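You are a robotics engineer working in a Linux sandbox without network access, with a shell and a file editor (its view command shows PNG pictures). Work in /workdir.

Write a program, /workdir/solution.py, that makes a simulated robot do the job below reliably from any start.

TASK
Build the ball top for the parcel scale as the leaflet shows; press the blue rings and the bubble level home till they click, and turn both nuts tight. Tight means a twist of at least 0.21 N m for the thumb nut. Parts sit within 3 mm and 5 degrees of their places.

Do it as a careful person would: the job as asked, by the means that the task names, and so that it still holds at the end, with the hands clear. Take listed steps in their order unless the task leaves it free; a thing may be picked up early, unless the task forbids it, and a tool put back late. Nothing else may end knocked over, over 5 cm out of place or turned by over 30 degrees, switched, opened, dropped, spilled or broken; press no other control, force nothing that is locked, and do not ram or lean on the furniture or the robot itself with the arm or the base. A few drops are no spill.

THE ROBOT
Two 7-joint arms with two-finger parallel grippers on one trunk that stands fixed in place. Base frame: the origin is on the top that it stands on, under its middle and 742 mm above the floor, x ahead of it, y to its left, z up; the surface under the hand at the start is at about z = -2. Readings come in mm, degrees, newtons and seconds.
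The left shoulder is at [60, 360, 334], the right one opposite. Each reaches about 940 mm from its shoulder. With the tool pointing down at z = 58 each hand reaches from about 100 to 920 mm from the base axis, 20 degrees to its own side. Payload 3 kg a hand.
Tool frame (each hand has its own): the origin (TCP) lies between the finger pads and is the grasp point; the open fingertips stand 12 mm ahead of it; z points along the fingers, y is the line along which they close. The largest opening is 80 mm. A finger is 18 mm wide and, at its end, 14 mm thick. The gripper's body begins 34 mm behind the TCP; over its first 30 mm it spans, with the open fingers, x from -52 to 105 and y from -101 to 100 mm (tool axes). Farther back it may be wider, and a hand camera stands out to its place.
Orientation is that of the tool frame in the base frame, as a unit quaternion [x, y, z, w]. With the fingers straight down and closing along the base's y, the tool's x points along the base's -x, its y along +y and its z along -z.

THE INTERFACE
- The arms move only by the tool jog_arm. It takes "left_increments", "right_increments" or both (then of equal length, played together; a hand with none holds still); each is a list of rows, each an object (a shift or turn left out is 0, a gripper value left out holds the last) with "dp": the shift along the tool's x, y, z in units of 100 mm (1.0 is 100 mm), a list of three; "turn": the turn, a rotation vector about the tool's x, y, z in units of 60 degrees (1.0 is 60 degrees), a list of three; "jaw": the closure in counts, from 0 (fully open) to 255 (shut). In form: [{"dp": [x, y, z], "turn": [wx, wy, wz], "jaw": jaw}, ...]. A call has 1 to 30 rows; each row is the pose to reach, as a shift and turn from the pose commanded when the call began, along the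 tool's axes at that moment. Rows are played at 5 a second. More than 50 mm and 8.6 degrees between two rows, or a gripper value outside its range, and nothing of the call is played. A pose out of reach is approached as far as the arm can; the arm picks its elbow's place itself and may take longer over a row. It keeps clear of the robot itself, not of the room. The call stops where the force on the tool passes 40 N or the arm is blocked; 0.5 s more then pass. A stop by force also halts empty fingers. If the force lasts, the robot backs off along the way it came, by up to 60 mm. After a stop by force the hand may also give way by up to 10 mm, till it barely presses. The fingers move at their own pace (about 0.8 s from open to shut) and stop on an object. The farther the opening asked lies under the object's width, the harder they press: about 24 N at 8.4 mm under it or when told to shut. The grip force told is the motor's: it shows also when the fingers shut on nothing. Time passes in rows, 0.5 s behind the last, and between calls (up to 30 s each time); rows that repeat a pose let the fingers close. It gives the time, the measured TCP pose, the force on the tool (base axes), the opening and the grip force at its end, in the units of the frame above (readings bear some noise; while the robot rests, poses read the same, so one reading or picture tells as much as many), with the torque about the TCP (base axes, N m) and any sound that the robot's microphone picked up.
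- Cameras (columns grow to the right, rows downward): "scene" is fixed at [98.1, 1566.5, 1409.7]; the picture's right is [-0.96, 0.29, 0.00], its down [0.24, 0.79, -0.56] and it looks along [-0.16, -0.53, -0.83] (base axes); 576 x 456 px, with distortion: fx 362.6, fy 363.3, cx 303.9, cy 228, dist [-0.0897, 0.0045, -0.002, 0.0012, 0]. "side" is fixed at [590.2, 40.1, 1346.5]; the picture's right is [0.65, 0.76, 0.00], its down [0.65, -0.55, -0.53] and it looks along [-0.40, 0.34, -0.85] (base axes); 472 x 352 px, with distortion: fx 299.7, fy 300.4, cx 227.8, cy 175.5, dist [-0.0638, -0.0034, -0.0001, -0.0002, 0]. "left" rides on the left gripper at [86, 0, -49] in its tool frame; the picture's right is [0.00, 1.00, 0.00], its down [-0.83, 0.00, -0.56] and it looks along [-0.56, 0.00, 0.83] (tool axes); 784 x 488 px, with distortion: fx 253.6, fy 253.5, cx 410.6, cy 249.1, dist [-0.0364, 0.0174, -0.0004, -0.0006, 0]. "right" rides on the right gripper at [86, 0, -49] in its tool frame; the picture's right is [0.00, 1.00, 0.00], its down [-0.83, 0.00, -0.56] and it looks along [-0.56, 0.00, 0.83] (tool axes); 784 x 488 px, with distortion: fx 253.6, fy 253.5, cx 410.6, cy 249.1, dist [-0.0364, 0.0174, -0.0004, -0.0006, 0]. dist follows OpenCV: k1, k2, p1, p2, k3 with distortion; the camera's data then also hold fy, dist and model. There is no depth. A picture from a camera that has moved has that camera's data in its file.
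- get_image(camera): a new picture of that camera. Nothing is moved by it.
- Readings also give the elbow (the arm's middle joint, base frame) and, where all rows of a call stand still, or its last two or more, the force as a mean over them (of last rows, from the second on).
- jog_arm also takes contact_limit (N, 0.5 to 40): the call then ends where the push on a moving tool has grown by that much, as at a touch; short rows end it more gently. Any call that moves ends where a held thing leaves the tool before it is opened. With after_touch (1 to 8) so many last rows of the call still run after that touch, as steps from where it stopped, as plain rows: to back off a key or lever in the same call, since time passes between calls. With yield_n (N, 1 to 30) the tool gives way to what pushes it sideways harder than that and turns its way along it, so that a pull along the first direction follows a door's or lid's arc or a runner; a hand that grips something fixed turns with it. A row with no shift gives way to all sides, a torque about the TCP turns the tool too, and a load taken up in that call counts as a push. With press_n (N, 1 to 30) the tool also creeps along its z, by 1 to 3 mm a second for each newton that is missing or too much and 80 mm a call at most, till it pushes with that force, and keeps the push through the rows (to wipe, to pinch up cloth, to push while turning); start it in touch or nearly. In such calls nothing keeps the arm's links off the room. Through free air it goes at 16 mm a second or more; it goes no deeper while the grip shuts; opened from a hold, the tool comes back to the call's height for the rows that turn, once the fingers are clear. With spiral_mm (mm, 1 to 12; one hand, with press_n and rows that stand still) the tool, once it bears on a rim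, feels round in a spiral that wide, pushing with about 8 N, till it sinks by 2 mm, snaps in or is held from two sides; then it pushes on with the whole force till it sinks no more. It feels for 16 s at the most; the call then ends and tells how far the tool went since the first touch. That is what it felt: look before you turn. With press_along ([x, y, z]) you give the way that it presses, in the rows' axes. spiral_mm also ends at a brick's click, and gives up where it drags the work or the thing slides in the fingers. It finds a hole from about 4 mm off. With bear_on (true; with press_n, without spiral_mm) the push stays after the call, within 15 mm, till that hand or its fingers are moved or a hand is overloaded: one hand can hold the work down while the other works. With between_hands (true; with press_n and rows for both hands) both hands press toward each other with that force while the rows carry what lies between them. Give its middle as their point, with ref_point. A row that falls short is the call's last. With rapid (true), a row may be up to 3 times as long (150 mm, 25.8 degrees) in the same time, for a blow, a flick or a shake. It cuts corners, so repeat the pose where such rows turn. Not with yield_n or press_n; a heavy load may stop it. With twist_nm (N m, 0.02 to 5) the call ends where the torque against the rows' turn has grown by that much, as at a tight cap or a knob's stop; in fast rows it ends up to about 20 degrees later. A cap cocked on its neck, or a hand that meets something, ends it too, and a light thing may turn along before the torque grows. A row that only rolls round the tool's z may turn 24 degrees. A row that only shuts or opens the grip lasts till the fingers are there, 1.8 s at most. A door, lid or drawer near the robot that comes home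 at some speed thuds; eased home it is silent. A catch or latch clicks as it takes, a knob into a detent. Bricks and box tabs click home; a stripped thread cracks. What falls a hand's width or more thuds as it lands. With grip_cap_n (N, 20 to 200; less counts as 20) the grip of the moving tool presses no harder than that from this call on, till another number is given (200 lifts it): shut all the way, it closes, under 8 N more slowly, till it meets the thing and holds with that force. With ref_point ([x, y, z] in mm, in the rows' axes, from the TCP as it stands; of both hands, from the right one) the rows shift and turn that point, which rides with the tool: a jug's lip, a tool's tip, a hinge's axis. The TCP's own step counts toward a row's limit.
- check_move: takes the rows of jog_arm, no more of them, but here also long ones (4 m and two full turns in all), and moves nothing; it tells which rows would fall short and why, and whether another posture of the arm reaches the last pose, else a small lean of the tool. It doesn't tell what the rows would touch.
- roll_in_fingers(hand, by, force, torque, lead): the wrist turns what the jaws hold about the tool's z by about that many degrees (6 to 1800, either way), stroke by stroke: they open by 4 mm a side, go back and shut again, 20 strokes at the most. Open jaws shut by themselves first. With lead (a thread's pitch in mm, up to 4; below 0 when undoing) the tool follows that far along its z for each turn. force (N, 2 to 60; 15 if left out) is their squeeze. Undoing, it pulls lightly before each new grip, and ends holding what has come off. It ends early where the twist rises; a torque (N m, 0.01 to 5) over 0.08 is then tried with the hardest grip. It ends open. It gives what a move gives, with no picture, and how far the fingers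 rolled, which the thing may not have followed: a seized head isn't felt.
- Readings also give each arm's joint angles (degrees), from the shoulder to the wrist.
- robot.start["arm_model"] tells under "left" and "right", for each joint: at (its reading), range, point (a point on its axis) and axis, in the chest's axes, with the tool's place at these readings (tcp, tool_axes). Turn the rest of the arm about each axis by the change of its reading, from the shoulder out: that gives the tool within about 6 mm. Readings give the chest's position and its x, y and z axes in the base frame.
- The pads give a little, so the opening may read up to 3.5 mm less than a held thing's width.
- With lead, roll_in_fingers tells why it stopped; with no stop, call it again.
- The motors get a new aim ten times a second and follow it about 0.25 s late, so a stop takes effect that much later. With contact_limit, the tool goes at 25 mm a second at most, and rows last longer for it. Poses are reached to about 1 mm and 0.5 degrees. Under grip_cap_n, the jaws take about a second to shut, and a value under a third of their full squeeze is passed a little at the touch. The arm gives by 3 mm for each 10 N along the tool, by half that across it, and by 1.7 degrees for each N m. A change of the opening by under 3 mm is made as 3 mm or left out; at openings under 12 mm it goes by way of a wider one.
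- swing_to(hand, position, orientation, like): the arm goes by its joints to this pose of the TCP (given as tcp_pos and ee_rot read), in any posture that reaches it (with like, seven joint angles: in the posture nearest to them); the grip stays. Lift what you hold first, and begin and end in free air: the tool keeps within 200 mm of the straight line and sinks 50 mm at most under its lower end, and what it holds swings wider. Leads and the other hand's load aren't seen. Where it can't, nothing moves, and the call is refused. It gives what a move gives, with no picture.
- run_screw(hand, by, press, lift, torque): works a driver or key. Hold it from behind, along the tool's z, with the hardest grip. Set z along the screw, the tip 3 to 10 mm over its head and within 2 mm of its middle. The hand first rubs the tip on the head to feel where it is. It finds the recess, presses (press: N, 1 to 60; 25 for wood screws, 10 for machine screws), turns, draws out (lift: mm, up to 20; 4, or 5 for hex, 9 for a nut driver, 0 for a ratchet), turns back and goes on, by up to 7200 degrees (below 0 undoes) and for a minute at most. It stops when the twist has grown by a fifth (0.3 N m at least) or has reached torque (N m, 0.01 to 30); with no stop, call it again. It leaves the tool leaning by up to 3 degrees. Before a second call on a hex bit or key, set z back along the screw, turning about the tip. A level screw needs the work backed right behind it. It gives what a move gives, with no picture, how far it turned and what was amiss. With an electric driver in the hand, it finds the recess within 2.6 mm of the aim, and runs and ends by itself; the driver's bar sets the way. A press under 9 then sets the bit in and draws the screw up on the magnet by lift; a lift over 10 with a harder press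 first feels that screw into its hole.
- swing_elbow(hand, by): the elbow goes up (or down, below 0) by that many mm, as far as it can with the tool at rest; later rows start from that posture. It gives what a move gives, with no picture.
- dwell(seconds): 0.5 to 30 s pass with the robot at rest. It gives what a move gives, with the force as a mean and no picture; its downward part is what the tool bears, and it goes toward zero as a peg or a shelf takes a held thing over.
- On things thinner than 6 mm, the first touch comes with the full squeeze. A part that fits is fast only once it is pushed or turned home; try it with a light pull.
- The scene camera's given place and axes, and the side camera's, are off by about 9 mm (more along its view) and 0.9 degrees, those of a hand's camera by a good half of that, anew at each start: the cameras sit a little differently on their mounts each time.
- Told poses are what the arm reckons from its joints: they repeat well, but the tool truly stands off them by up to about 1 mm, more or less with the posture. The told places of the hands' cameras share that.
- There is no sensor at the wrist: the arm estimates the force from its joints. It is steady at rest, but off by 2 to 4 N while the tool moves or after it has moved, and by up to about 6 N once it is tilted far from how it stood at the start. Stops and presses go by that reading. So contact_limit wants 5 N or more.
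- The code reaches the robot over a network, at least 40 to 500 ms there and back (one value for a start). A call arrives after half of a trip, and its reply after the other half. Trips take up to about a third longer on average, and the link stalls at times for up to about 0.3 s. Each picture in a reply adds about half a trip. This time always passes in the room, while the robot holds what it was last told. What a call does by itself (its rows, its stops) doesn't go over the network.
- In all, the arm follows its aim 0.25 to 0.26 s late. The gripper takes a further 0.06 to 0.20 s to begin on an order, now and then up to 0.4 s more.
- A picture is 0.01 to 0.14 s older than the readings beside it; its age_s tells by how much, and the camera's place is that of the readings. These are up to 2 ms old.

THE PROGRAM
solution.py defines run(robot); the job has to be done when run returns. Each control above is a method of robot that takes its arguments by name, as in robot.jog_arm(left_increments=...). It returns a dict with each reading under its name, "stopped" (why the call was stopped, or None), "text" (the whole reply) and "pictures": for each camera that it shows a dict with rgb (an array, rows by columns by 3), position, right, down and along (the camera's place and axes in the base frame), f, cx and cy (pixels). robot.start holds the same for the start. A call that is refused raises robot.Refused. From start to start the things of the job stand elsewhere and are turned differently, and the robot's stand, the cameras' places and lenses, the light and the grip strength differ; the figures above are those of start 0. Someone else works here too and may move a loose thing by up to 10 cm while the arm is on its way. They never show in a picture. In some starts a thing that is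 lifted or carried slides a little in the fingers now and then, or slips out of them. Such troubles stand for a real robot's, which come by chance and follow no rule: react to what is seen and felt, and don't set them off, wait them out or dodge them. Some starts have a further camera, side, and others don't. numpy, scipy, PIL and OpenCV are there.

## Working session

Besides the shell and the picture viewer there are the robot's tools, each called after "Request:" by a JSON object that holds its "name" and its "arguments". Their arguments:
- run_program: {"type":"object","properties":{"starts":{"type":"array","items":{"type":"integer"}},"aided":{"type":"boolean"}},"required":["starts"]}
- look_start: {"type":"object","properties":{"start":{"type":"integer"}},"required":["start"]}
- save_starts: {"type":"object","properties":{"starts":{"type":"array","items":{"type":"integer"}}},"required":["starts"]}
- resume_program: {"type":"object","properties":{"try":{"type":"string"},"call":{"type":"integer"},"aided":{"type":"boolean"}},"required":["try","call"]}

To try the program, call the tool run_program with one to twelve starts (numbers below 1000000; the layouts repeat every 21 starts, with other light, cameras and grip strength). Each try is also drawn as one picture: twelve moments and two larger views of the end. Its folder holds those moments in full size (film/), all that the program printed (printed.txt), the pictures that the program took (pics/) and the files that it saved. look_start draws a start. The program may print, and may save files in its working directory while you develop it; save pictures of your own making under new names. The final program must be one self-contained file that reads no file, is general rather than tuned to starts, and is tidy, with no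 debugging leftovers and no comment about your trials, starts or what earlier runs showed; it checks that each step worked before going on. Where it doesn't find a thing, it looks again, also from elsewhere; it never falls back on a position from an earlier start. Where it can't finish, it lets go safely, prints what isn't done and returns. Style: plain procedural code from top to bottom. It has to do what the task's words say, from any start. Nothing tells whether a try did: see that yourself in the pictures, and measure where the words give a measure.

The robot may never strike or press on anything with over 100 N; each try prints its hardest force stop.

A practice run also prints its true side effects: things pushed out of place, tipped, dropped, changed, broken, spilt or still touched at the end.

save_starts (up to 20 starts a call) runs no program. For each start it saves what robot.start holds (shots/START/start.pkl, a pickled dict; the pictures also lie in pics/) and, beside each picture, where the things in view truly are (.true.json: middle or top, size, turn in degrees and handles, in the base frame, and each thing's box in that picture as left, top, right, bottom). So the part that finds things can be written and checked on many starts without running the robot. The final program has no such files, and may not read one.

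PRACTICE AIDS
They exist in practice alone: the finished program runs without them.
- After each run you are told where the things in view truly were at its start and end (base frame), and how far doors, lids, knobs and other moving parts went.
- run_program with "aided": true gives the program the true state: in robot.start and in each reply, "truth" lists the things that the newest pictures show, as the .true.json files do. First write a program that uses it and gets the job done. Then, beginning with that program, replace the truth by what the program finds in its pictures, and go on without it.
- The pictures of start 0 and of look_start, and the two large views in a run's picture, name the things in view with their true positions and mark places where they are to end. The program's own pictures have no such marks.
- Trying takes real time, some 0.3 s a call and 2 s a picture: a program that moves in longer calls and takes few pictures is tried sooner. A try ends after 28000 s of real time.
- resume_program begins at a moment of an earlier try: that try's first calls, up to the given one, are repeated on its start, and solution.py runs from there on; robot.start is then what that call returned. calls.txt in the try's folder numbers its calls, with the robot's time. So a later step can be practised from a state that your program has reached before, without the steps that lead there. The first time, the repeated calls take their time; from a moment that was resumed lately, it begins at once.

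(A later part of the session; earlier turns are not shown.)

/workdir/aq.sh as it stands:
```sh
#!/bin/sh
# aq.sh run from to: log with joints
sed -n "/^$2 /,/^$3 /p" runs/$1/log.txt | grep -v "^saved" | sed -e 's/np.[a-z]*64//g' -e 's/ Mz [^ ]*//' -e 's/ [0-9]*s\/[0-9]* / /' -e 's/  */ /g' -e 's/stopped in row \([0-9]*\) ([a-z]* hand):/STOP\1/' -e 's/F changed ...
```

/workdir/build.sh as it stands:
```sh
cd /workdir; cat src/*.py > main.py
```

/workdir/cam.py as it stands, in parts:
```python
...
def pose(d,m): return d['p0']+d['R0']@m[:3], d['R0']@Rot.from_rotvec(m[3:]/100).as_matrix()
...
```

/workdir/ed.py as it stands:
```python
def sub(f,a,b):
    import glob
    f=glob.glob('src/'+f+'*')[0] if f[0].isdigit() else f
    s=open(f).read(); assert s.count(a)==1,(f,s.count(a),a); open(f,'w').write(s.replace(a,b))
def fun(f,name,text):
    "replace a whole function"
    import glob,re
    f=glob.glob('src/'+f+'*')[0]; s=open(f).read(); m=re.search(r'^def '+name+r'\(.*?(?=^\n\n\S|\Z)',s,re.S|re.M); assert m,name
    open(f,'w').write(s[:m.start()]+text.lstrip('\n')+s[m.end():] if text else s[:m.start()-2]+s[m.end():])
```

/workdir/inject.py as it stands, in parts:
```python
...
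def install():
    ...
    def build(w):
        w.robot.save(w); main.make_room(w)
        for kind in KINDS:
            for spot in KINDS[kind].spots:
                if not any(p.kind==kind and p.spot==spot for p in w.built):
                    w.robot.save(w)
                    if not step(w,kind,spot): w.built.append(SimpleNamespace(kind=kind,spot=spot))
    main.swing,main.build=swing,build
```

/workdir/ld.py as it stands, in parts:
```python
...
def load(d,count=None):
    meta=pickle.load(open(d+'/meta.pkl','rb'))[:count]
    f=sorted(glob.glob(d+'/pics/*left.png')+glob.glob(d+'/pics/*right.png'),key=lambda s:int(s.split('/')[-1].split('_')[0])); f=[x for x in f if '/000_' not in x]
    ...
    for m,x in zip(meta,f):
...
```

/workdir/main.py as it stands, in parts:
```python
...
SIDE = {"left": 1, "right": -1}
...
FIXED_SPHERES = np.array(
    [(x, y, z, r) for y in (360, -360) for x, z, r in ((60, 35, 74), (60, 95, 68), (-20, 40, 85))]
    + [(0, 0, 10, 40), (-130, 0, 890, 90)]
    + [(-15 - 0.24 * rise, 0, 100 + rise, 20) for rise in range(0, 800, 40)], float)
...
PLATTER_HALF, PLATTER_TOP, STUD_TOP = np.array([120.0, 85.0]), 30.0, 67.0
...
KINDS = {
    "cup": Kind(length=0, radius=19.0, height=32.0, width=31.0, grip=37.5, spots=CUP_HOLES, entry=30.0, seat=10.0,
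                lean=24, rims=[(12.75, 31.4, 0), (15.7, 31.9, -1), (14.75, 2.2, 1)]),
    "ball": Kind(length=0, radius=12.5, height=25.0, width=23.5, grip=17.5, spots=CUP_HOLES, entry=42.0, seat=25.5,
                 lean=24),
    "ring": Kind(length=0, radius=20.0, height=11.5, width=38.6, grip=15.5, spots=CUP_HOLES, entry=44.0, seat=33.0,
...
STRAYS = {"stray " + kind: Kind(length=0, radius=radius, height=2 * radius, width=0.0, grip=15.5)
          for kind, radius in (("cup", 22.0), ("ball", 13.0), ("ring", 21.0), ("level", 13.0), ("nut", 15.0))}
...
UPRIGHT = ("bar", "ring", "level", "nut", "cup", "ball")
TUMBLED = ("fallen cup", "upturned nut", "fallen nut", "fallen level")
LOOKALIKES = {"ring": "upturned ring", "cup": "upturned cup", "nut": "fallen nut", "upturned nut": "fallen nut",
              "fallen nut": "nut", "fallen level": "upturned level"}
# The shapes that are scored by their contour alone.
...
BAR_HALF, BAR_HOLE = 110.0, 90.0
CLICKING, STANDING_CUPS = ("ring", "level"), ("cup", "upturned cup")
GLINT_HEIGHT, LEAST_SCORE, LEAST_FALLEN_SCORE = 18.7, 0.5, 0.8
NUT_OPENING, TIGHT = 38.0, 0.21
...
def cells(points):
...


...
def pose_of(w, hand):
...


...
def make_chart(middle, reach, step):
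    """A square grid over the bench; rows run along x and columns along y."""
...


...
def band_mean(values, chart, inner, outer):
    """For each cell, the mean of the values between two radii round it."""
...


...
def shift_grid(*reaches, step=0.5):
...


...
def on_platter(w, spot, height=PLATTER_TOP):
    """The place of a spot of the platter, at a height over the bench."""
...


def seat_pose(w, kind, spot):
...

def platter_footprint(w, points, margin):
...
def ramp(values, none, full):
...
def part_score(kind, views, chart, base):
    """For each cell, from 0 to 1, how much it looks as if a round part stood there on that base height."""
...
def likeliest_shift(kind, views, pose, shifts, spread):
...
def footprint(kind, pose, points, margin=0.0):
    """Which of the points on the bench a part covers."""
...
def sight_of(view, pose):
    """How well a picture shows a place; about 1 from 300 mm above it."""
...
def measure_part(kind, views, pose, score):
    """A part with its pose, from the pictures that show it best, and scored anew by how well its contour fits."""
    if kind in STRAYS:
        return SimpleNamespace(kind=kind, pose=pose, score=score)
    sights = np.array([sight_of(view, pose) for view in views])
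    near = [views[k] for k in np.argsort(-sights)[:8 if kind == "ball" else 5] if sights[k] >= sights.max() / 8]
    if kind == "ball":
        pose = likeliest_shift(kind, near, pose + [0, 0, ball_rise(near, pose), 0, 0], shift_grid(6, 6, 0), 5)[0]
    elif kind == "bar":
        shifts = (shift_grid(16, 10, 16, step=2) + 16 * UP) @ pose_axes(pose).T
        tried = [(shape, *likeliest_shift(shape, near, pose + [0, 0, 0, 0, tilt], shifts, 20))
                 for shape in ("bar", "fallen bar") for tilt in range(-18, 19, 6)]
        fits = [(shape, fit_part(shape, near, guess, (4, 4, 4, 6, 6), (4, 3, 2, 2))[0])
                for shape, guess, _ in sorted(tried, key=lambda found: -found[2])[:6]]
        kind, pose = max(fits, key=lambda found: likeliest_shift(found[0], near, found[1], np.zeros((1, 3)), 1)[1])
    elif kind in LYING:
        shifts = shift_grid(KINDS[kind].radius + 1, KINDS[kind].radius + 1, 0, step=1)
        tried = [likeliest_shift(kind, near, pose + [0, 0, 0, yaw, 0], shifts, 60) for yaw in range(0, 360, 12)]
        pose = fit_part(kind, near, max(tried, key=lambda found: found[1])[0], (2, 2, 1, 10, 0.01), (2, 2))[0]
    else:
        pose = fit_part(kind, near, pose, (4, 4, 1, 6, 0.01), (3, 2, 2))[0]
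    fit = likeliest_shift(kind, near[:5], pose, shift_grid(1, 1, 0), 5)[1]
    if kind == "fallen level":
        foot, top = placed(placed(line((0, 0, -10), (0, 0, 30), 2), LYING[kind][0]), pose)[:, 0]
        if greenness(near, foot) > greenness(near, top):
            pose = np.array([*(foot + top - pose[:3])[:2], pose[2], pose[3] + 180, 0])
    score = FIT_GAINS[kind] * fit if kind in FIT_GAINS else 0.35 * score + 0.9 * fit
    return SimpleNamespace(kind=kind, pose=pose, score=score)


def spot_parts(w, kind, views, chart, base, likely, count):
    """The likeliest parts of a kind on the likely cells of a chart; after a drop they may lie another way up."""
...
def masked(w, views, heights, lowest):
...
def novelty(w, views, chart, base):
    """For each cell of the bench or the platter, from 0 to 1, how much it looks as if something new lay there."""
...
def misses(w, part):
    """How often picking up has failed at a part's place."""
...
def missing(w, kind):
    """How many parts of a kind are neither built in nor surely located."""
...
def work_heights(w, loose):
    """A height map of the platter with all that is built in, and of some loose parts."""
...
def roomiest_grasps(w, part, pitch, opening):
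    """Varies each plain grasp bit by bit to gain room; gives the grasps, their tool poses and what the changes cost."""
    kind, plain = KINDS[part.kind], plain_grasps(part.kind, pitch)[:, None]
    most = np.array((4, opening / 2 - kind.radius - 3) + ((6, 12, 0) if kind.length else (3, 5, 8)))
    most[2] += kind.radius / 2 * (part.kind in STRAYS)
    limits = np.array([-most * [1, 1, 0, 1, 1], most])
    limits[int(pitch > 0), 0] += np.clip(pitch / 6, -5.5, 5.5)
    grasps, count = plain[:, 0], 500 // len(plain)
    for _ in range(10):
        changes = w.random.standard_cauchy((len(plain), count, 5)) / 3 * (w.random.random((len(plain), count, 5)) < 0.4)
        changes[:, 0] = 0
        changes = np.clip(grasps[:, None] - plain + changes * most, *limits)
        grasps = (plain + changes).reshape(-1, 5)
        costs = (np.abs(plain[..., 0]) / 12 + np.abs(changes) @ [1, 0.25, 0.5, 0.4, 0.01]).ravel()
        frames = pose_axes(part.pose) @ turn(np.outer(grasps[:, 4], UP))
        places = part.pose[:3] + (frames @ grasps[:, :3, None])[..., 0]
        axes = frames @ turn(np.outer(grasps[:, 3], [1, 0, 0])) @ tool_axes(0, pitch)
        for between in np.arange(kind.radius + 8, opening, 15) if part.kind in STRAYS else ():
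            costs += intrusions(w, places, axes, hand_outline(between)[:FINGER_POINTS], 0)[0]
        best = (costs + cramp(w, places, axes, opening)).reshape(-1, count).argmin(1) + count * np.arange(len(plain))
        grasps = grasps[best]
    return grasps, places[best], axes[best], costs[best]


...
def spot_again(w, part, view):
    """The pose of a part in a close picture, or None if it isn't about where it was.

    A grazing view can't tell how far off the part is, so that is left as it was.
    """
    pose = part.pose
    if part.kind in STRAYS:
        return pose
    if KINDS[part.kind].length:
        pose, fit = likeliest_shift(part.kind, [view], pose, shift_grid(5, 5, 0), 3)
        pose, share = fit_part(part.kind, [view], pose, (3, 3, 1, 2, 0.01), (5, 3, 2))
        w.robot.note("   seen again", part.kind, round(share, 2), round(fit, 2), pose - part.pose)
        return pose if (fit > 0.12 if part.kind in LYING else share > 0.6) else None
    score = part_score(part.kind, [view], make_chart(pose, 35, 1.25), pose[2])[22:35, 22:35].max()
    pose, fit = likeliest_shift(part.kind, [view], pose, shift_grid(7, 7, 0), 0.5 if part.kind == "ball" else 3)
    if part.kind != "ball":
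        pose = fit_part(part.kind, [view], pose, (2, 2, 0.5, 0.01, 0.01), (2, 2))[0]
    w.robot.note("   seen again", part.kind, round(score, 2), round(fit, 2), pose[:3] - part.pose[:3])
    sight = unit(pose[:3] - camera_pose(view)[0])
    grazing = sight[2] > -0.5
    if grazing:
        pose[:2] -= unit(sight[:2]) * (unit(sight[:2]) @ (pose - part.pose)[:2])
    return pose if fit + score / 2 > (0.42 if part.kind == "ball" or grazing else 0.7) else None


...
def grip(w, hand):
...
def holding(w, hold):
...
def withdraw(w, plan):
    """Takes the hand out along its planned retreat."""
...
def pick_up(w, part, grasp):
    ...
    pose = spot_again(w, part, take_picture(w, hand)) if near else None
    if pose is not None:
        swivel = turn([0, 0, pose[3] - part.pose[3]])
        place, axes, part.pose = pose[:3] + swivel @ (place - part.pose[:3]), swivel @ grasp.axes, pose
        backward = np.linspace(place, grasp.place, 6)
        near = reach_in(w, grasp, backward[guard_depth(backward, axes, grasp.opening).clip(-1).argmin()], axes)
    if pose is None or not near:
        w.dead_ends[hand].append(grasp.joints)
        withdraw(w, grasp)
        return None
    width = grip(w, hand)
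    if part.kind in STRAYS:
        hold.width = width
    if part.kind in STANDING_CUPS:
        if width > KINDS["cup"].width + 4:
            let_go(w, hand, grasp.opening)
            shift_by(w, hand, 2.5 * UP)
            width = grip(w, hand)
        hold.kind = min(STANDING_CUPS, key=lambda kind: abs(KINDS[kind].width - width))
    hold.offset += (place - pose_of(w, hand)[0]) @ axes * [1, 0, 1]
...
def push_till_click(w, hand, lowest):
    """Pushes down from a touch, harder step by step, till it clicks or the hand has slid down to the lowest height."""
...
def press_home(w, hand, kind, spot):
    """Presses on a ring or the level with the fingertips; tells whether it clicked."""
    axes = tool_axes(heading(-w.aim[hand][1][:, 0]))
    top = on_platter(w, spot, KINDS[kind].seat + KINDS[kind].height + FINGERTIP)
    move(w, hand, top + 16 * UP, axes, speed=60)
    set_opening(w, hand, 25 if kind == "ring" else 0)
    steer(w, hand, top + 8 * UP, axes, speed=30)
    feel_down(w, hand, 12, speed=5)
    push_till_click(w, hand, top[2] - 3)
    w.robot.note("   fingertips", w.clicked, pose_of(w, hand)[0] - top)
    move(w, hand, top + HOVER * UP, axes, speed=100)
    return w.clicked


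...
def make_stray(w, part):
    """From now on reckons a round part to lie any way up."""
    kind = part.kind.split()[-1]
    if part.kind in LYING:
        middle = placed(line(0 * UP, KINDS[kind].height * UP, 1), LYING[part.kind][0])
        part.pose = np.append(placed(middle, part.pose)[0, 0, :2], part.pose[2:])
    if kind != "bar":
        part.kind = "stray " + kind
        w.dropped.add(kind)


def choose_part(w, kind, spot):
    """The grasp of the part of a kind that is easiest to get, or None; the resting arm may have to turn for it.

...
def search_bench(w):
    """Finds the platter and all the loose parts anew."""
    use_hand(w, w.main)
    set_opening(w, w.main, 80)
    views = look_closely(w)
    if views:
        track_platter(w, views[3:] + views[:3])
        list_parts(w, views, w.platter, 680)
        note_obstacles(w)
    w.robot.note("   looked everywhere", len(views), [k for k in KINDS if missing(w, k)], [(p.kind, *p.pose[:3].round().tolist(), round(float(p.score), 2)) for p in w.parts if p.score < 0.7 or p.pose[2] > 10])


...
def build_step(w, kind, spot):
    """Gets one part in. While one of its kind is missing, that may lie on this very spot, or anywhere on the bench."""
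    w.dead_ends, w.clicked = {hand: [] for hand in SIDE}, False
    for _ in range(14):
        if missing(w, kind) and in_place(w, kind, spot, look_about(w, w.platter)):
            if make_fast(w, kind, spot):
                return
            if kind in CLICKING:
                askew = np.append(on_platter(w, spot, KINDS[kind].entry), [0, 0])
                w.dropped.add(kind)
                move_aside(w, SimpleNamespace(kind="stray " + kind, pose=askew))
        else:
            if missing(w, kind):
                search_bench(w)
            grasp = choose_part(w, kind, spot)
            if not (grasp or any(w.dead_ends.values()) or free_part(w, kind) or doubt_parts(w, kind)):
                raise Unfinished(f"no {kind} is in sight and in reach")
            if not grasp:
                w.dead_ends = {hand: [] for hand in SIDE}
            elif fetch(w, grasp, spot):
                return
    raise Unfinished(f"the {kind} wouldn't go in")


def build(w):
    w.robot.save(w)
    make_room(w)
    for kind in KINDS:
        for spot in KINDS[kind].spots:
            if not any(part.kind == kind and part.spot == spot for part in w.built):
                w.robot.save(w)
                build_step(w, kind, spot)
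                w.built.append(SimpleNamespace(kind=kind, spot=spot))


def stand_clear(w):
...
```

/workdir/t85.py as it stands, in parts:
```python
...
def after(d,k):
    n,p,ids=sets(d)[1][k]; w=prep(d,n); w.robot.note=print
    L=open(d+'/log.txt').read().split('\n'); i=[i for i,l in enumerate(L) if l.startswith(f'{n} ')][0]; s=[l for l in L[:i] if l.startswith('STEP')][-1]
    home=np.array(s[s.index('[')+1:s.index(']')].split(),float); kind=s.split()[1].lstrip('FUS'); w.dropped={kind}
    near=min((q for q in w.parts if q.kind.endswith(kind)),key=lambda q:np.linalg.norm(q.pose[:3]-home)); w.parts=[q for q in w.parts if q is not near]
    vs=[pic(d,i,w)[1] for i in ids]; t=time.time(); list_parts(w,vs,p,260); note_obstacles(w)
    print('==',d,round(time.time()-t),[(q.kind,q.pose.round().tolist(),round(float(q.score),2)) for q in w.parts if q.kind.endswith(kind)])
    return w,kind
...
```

```bash
cd /workdir && cat > e3.py <<'E'
from ed import *
fun('60','list_parts','''
def free_cells(w, points):
    """Which points on the bench or the platter have none of the known parts on them."""
    taken = [footprint(part.kind, part.pose, points, 4) for part in w.parts]
    taken += [footprint(part.kind, seat_pose(w, part.kind, part.spot), points, 12 * (part.kind == "nut"))
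              for part in w.built]
    return ~np.any(taken, 0)


def likely_cells(w, kind, views, chart, base):
    """For each cell of the bench or the platter, from 0 to 1, how well a part of that shape may lie there."""
    likely = free_cells(w, chart.points) & (w.room[cells(chart.points)] < 70)
    likely &= platter_footprint(w, chart.points, -6) if base else ~platter_footprint(w, chart.points, 8)
    for x, y, z, radius in FIXED_SPHERES[FIXED_SPHERES[:, 2] < 50]:
        likely &= np.linalg.norm(chart.points - [x, y], axis=2) > radius + 24
    if not w.backdrops or kind in UPRIGHT and not base:
        return likely
    fresh = band_mean(novelty(w, views, chart, base), chart, 0, KINDS[kind].radius)
    return likely * (fresh if kind in STRAYS else ramp(fresh, 0.1, 0.7))


def admit(w, part):
    if missing(w, part.kind.split()[-1]) and all(np.linalg.norm(p.pose[:3] - part.pose[:3]) > 15 for p in w.parts):
        w.parts.append(part)


def list_parts(w, views, middle, reach):
    """Renews the list of the loose parts round a place: on the bench, and else fallen over or onto the platter.

    Faint finds, and parts that weren't seen again, only fill the gaps that are left after all the clear ones.
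    """
    chart, earlier, faint = make_chart(middle, reach + 25, 1.25), w.parts, []
    w.parts = [part for part in earlier
               if np.abs(part.pose[:2] - middle[:2]).max() > reach - KINDS[part.kind].length / 2
               or misses(w, part) > 1 or sum(sight_of(view, part.pose) for view in views) < 1]
    beside = masked(w, views, work_heights(w, []), 24) if w.dropped else views
    for shapes in (UPRIGHT, TUMBLED if w.dropped else (), [kind for kind in STRAYS if kind.split()[-1] in w.dropped]):
        for base, kind in product((0, PLATTER_TOP), shapes):
            count = missing(w, kind.split()[-1])
            if not count:
                continue
            likely = likely_cells(w, kind, views, chart, base) * (np.abs(chart.points - middle[:2]).max(2) < reach)
            for part in spot_parts(w, kind, views if base else beside, chart, w.bench + base, likely, count):
                known = any(old.kind == part.kind and np.abs(old.pose - part.pose)[:2].max() < 8 for old in earlier)
                if part.score > CLEAR_SCORE or kind not in STRAYS and (known or kind == "bar" or not w.dropped):
                    admit(w, part)
                elif kind not in STRAYS or reach == WHOLE_BENCH:
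                    faint.append(part)
    for part in [part for part in earlier if part.kind in UPRIGHT] + sorted(faint, key=lambda part: -part.score):
        admit(w, part)
''')
sub('60','''        return SimpleNamespace(kind=kind, pose=pose, score=score)
    sights''','''        return SimpleNamespace(kind=kind, pose=pose, score=0.3 + 0.43 * score)
    sights''')
sub('00','GLINT_HEIGHT, LEAST_SCORE, LEAST_FALLEN_SCORE = 18.7, 0.5, 0.8','LEAST_SCORE, CLEAR_SCORE, LEAST_FALLEN_SCORE = 0.5, 0.7, 0.8\nGLINT_HEIGHT, WHOLE_BENCH = 18.7, 680.0')
sub('90','w.platter, 680)','w.platter, WHOLE_BENCH)')
sub('00','''{"ring": "upturned ring", "cup": "upturned cup", "nut": "fallen nut", "upturned nut": "fallen nut",
              "fallen nut": "nut", "fallen level"''','''{"cup": "upturned cup", "nut": "fallen nut", "upturned nut": "fallen nut", "fallen nut": "nut",
              "fallen level"''')
sub('70','''    score = part_score(part.kind, [view], make''','''    if part.kind in FLAT_RINGS and "ring" in w.dropped:
        part.kind = max(FLAT_RINGS, key=lambda kind: likeliest_shift(kind, [view], pose, shift_grid(7, 7, 0), 3)[1])
    score = part_score(part.kind, [view], make''')
sub('70','''    return pose if fit + score / 2 > (0.42 if part.kind == "ball" or grazing else 0.7) else None''','''    least = (0.42 if part.kind == "ball" or grazing else 0.64) / (1 + 0.6 * misses(w, part))
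    return pose if fit + score / 2 > least else None''')
sub('70','''so that is left as it was.
''','''so that is left as it was. A second visit is less strict.
''')
sub('00','CLICKING, STANDING_CUPS = ("ring", "level"), ("cup", "upturned cup")','CLICKING, STANDING_CUPS, FLAT_RINGS = ("ring", "level"), ("cup", "upturned cup"), ("ring", "upturned ring")')
sub('70','''    width = grip(w, hand)
    if part.kind in STRAYS:''','''    width, hold.kind = grip(w, hand), part.kind
    if part.kind in STRAYS:''')
sub('70','''    withdraw(w, grasp)
    return hold if holding(w, hold) else None''','''    withdraw(w, grasp)
    return hold if len(w.load[hand]) and holding(w, hold) else None''')
sub('70','''        for between in np.arange(kind.radius + 8, opening, 15) if part.kind in STRAYS else ():
            costs += intrusions''','''        for between in np.arange(kind.radius + 8 if part.kind in STRAYS else 2 * kind.radius + 12, opening, 15):
            costs += 2 * intrusions''')
sub('80','''    push_till_click(w, hand, top[2] - 3)''','''    if pose_of(w, hand)[0][2] < top[2] + 4.5:
        push_till_click(w, hand, top[2] - 3)''')
sub('80','''with the fingertips; tells''','''with the fingertips, unless it sits too high; tells''')
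sub('90','on_platter(w, spot, KINDS[kind].entry), [0, 0])','on_platter(w, spot, max(KINDS[kind].seat + 4, PLATTER_TOP)), [0, 0])')
sub('90','''    w.dropped.add(kind)
    released = hold and not len(w.load[hold.hand])
    w.load = {hand: np.zeros((0, 3)) for hand in SIDE}
    if not released:
''','''    if not hold or len(w.load[hold.hand]):
        w.dropped.add(kind)
        w.load = {hand: np.zeros((0, 3)) for hand in SIDE}
''')
sub('90','''            if missing(w, kind):
                search''','''            if missing(w, kind):
                w.dropped.add(kind)
                search''')
sub('90','''                w.built.append(SimpleNamespace(kind=kind, spot=spot))
''','''                w.built.append(SimpleNamespace(kind=kind, spot=spot))
        w.parts = [part for part in w.parts if not part.kind.endswith(kind)]
''')
sub('inject.py','''w.built.append(SimpleNamespace(kind=kind,spot=spot))
''','''w.built.append(SimpleNamespace(kind=kind,spot=spot))
            if not bad: w.parts = [part for part in w.parts if not part.kind.endswith(kind)]
''')
E
python e3.py && sh build.sh && python t85.py 2>&1 | grep "==" | cut -c1-250; cat t83.py | head -20
```

```text
== runs/049_start135 6 [('nut', [629.0, 100.0, -8.0, -0.0, 0.0], 1.07), ('upturned nut', [665.0, 383.0, -7.0, -0.0, -0.0], 0.89)]
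== runs/049_start133 17 [('fallen cup', [309.0, -8.0, -3.0, 135.0, -0.0], 1.14)]
== runs/044_start126 4 [('fallen nut', [463.0, 674.0, -1.0, 266.0, 0.0], 0.97)]
== runs/040_start33 16 [('cup', [535.0, 812.0, -3.0, -0.0, -0.0], 0.97), ('cup', [291.0, 929.0, -3.0, -0.0, -0.0], 0.95), ('cup', [510.0, 986.0, -3.0, -0.0, 0.0], 0.87), ('fallen cup', [354.0, 863.0, -3.0, 215.0, 0.0], 1.25)]
== runs/040_start23 6 [('upturned nut', [531.0, 172.0, -5.0, -0.0, -0.0], 1.18)]
== runs/044_start131 1 [('ring', [520.0, 81.0, -2.0, -0.0, 0.0], 0.79)]
from ld import *
def sets(d):
    L=open(d+'/log.txt').read().split('\n'); i0=[i for i,l in enumerate(L) if l.startswith('saved')][0]
    sv=[int(x.split()[2]) for x in L[:i0] if ' pic ' in x]; out=[]
    for i,l in enumerate(L):
        if 'left the tool' in l:
            p=np.array(l[l.index('[')+1:l.index(']')].split(),float); out.append((int(l.split()[0]),p,[int(x.split()[2]) for x in L[i:] if ' pic ' in x][:5]))
    return sv,out
def busy(w,views,chart,z,parts):
    work=grow(work_heights(w,parts).astype(np.float32),3); tot=1e-3; e=0;c=0
    for v in views:
        v=SimpleNamespace(**{**vars(v),'clear':v.clear*clear_sight(w,v,work,1)})
        rgb,wt=flatten(v,chart,z); e=e+np.abs(edge_field(rgb,4))*wt; tot=tot+wt; c=c+rgb*wt[...,None]
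    return e/tot,c/tot[...,None]
if __name__=='__main__':
  ims=[]
  for d in ['049_start135','049_start133','044_start126','040_start33','040_start23','044_start131']:
    d='runs/'+d; sv,out=sets(d); w0=state(d,min(int(f.split('state')[-1][:-2]) for f in glob.glob(d+'/state*.z')))
    V=[v for v in (pic(d,i,w0)[1] for i in sv) if camera_pose(v)[0][2]<450]
    for n,p,ids in out[-1:]:
```

```bash
cd /workdir && python - <<'E'
from ed import *
sub('60','''                    faint.append(part)
    for part in [part for part in earlier if part.kind in UPRIGHT] + sorted(faint, key=lambda part: -part.score):
''','''                    faint.append((part.score - (kind in STRAYS), part))
    faint += [(CLEAR_SCORE - 0.14 * misses(w, part), part) for part in earlier if part.kind in UPRIGHT]
    for _, part in sorted(faint, key=lambda find: -find[0]):
''')
E
sh build.sh; sh aq.sh 051_start7 468 540 330 | grep "spotted.*cup\|looked"; sh aq.sh 051_start12 627 702 330 | grep "spotted.*ring\|looked"; python t91.py 051_start7 476,85,60 469-480; python - <<'E'
import pickle
M=pickle.load(open('runs/051_start12/meta.pkl','rb')); last=None
for m in M[137:]:
    t=[(t['centre'],t['tilt']) for t in m['truth'] if 'ring' in t['name'] and abs(t['centre'][2]-35)>1]
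    if t and t!=last: print(m['n'],t); last=t
E
```

```text
 spotted cup -6 [(476.0, 84.0, 0.42), (462.0, -13.0, 0.42), (462.0, -64.0, 0.4), (395.0, -62.0, 0.4), (461.0, 149.0, 0.39)] []
 spotted fallen cup -6 [(558.0, -101.0, 0.77), (587.0, 345.0, 0.38)] [('fallen cup', [547.0, -87.0, -6.0, 324.0, -0.0], 0.42)]
 spotted stray cup -6 [(556.0, -101.0, 0.47)] []
 looked about 5 ['cup'] []
 spotted cup -6 [(166.0, 68.0, 0.42), (454.0, 152.0, 0.41), (280.0, -81.0, 0.39), (455.0, -61.0, 0.37), (539.0, 177.0, 0.34)] []
 spotted fallen cup -6 [(564.0, -102.0, 0.61)] [('fallen cup', [546.0, -85.0, -6.0, 326.0, -0.0], 0.49)]
 spotted stray cup -6 [(561.0, -102.0, 0.42)] []
 looked about 5 ['cup'] []
 spotted cup -6 [(476.0, 85.0, 0.43), (466.0, -413.0, 0.39), (468.0, -475.0, 0.32), (536.0, 174.0, 0.3)] []
 looked everywhere 19 ['cup'] []
 spotted stray ring 26 [(320.0, 550.0, 0.36)] []
 looked about 5 ['ring'] []
 looked about 5 ['ring'] []
 looked everywhere 19 ['ring'] []
```

View /workdir/v/a.png

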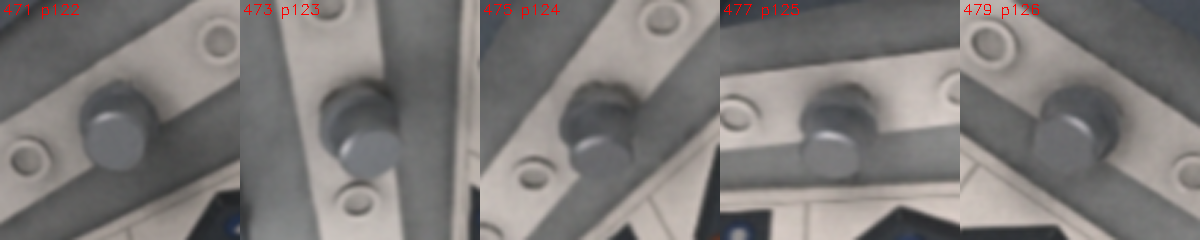

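```bash
cd /workdir && ls && wc -l src/*.py && cat solution.py
```

```text
__pycache__
aq.sh
at.sh
balls.pkl
build.sh
c1.txt
c2.txt
cam.py
closeups.pkl
dev.py
e1.py
e2.py
e3.py
ed.py
exp_old.py
exp_old2.py
fallback1.py
final.py
g.sh
inject.py
ld.py
lg.sh
log.py
main.py
mk.py
mont.py
pics
resume.txt
runs
s1.txt
s2.txt
shots
sim.py
sims.sh
sm.py
sol_dev.py
solution.py
src
src_bak1
src_bak2
src_bak3
src_bak4
src_bak5
src_bak6
src_bak7
src_bak8
start0
strip.py
t1.py
t10.py
t11.py
t12.py
t13.py
t14.py
t15.py
t16.py
t17.py
t18.py
t2.py
t20.py
t21.py
t22.py
t23.py
t24.py
t25.py
t26.py
t3.py
t30.py
t31.py
t32.py
t33.py
t34.py
t35.py
t36.py
t37.py
t38.py
t39.py
t4.py
t40.py
t41.py
t42.py
t43.py
t44.py
t45.py
t46.py
t47.py
t48.py
t49.py
t5.py
t50.py
t51.py
t52.py
t53.py
t54.py
t55.py
t56.py
t57.py
t58.py
t59.py
t6.py
t60.py
t61.py
t62.py
t63.py
t64.py
t65.py
t66.py
t67.py
t68.py
t69.py
t7.py
t70.py
t71.py
t72.py
t73.py
t74.py
t75.py
t76.py
t77.py
t78.py
t79.py
t8.py
t80.py
t81.py
t82.py
t83.py
t84.py
t85.py
t86.py
t87.py
t88.py
t89.py
t9.py
t90.py
t91.py
t92.py
t93.py
t94.py
t95.py
tr.py
v
   134 src/00_head.py
    75 src/10_geometry.py
   254 src/20_planning.py
   122 src/30_motion.py
   280 src/40_camera.py
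    59 src/50_platter.py
   168 src/55_room.py
   304 src/60_parts.py
   359 src/70_pick.py
   236 src/80_place.py
    72 src/85_shift.py
   224 src/90_run.py
  2287 total
import sys,os; sys.path.insert(0,'/workdir')
import main
from log import Log,restore
def run(robot):
    robot=Log(robot)
    if robot.start['time']>5:
        f=min((l.split() for l in open('/workdir/resume.txt')),key=lambda l:abs(float(l[0])-robot.start['time']))[1]; robot.n=int(f.split('state')[-1][:-2])+(robot.start is not robot._r.start)
        main.told_bracket=lambda w,h:None; main.take_stock=lambda w:(restore(w,f),main.note_obstacles(w))
        mr=main.make_room; main.make_room=lambda w:w.built or mr(w)
        if os.path.exists('/workdir/exp.py'):
            import exp; main.build=exp.build
    elif 'truth' in robot.start:
        import inject; inject.install()
    main.run(robot)
```

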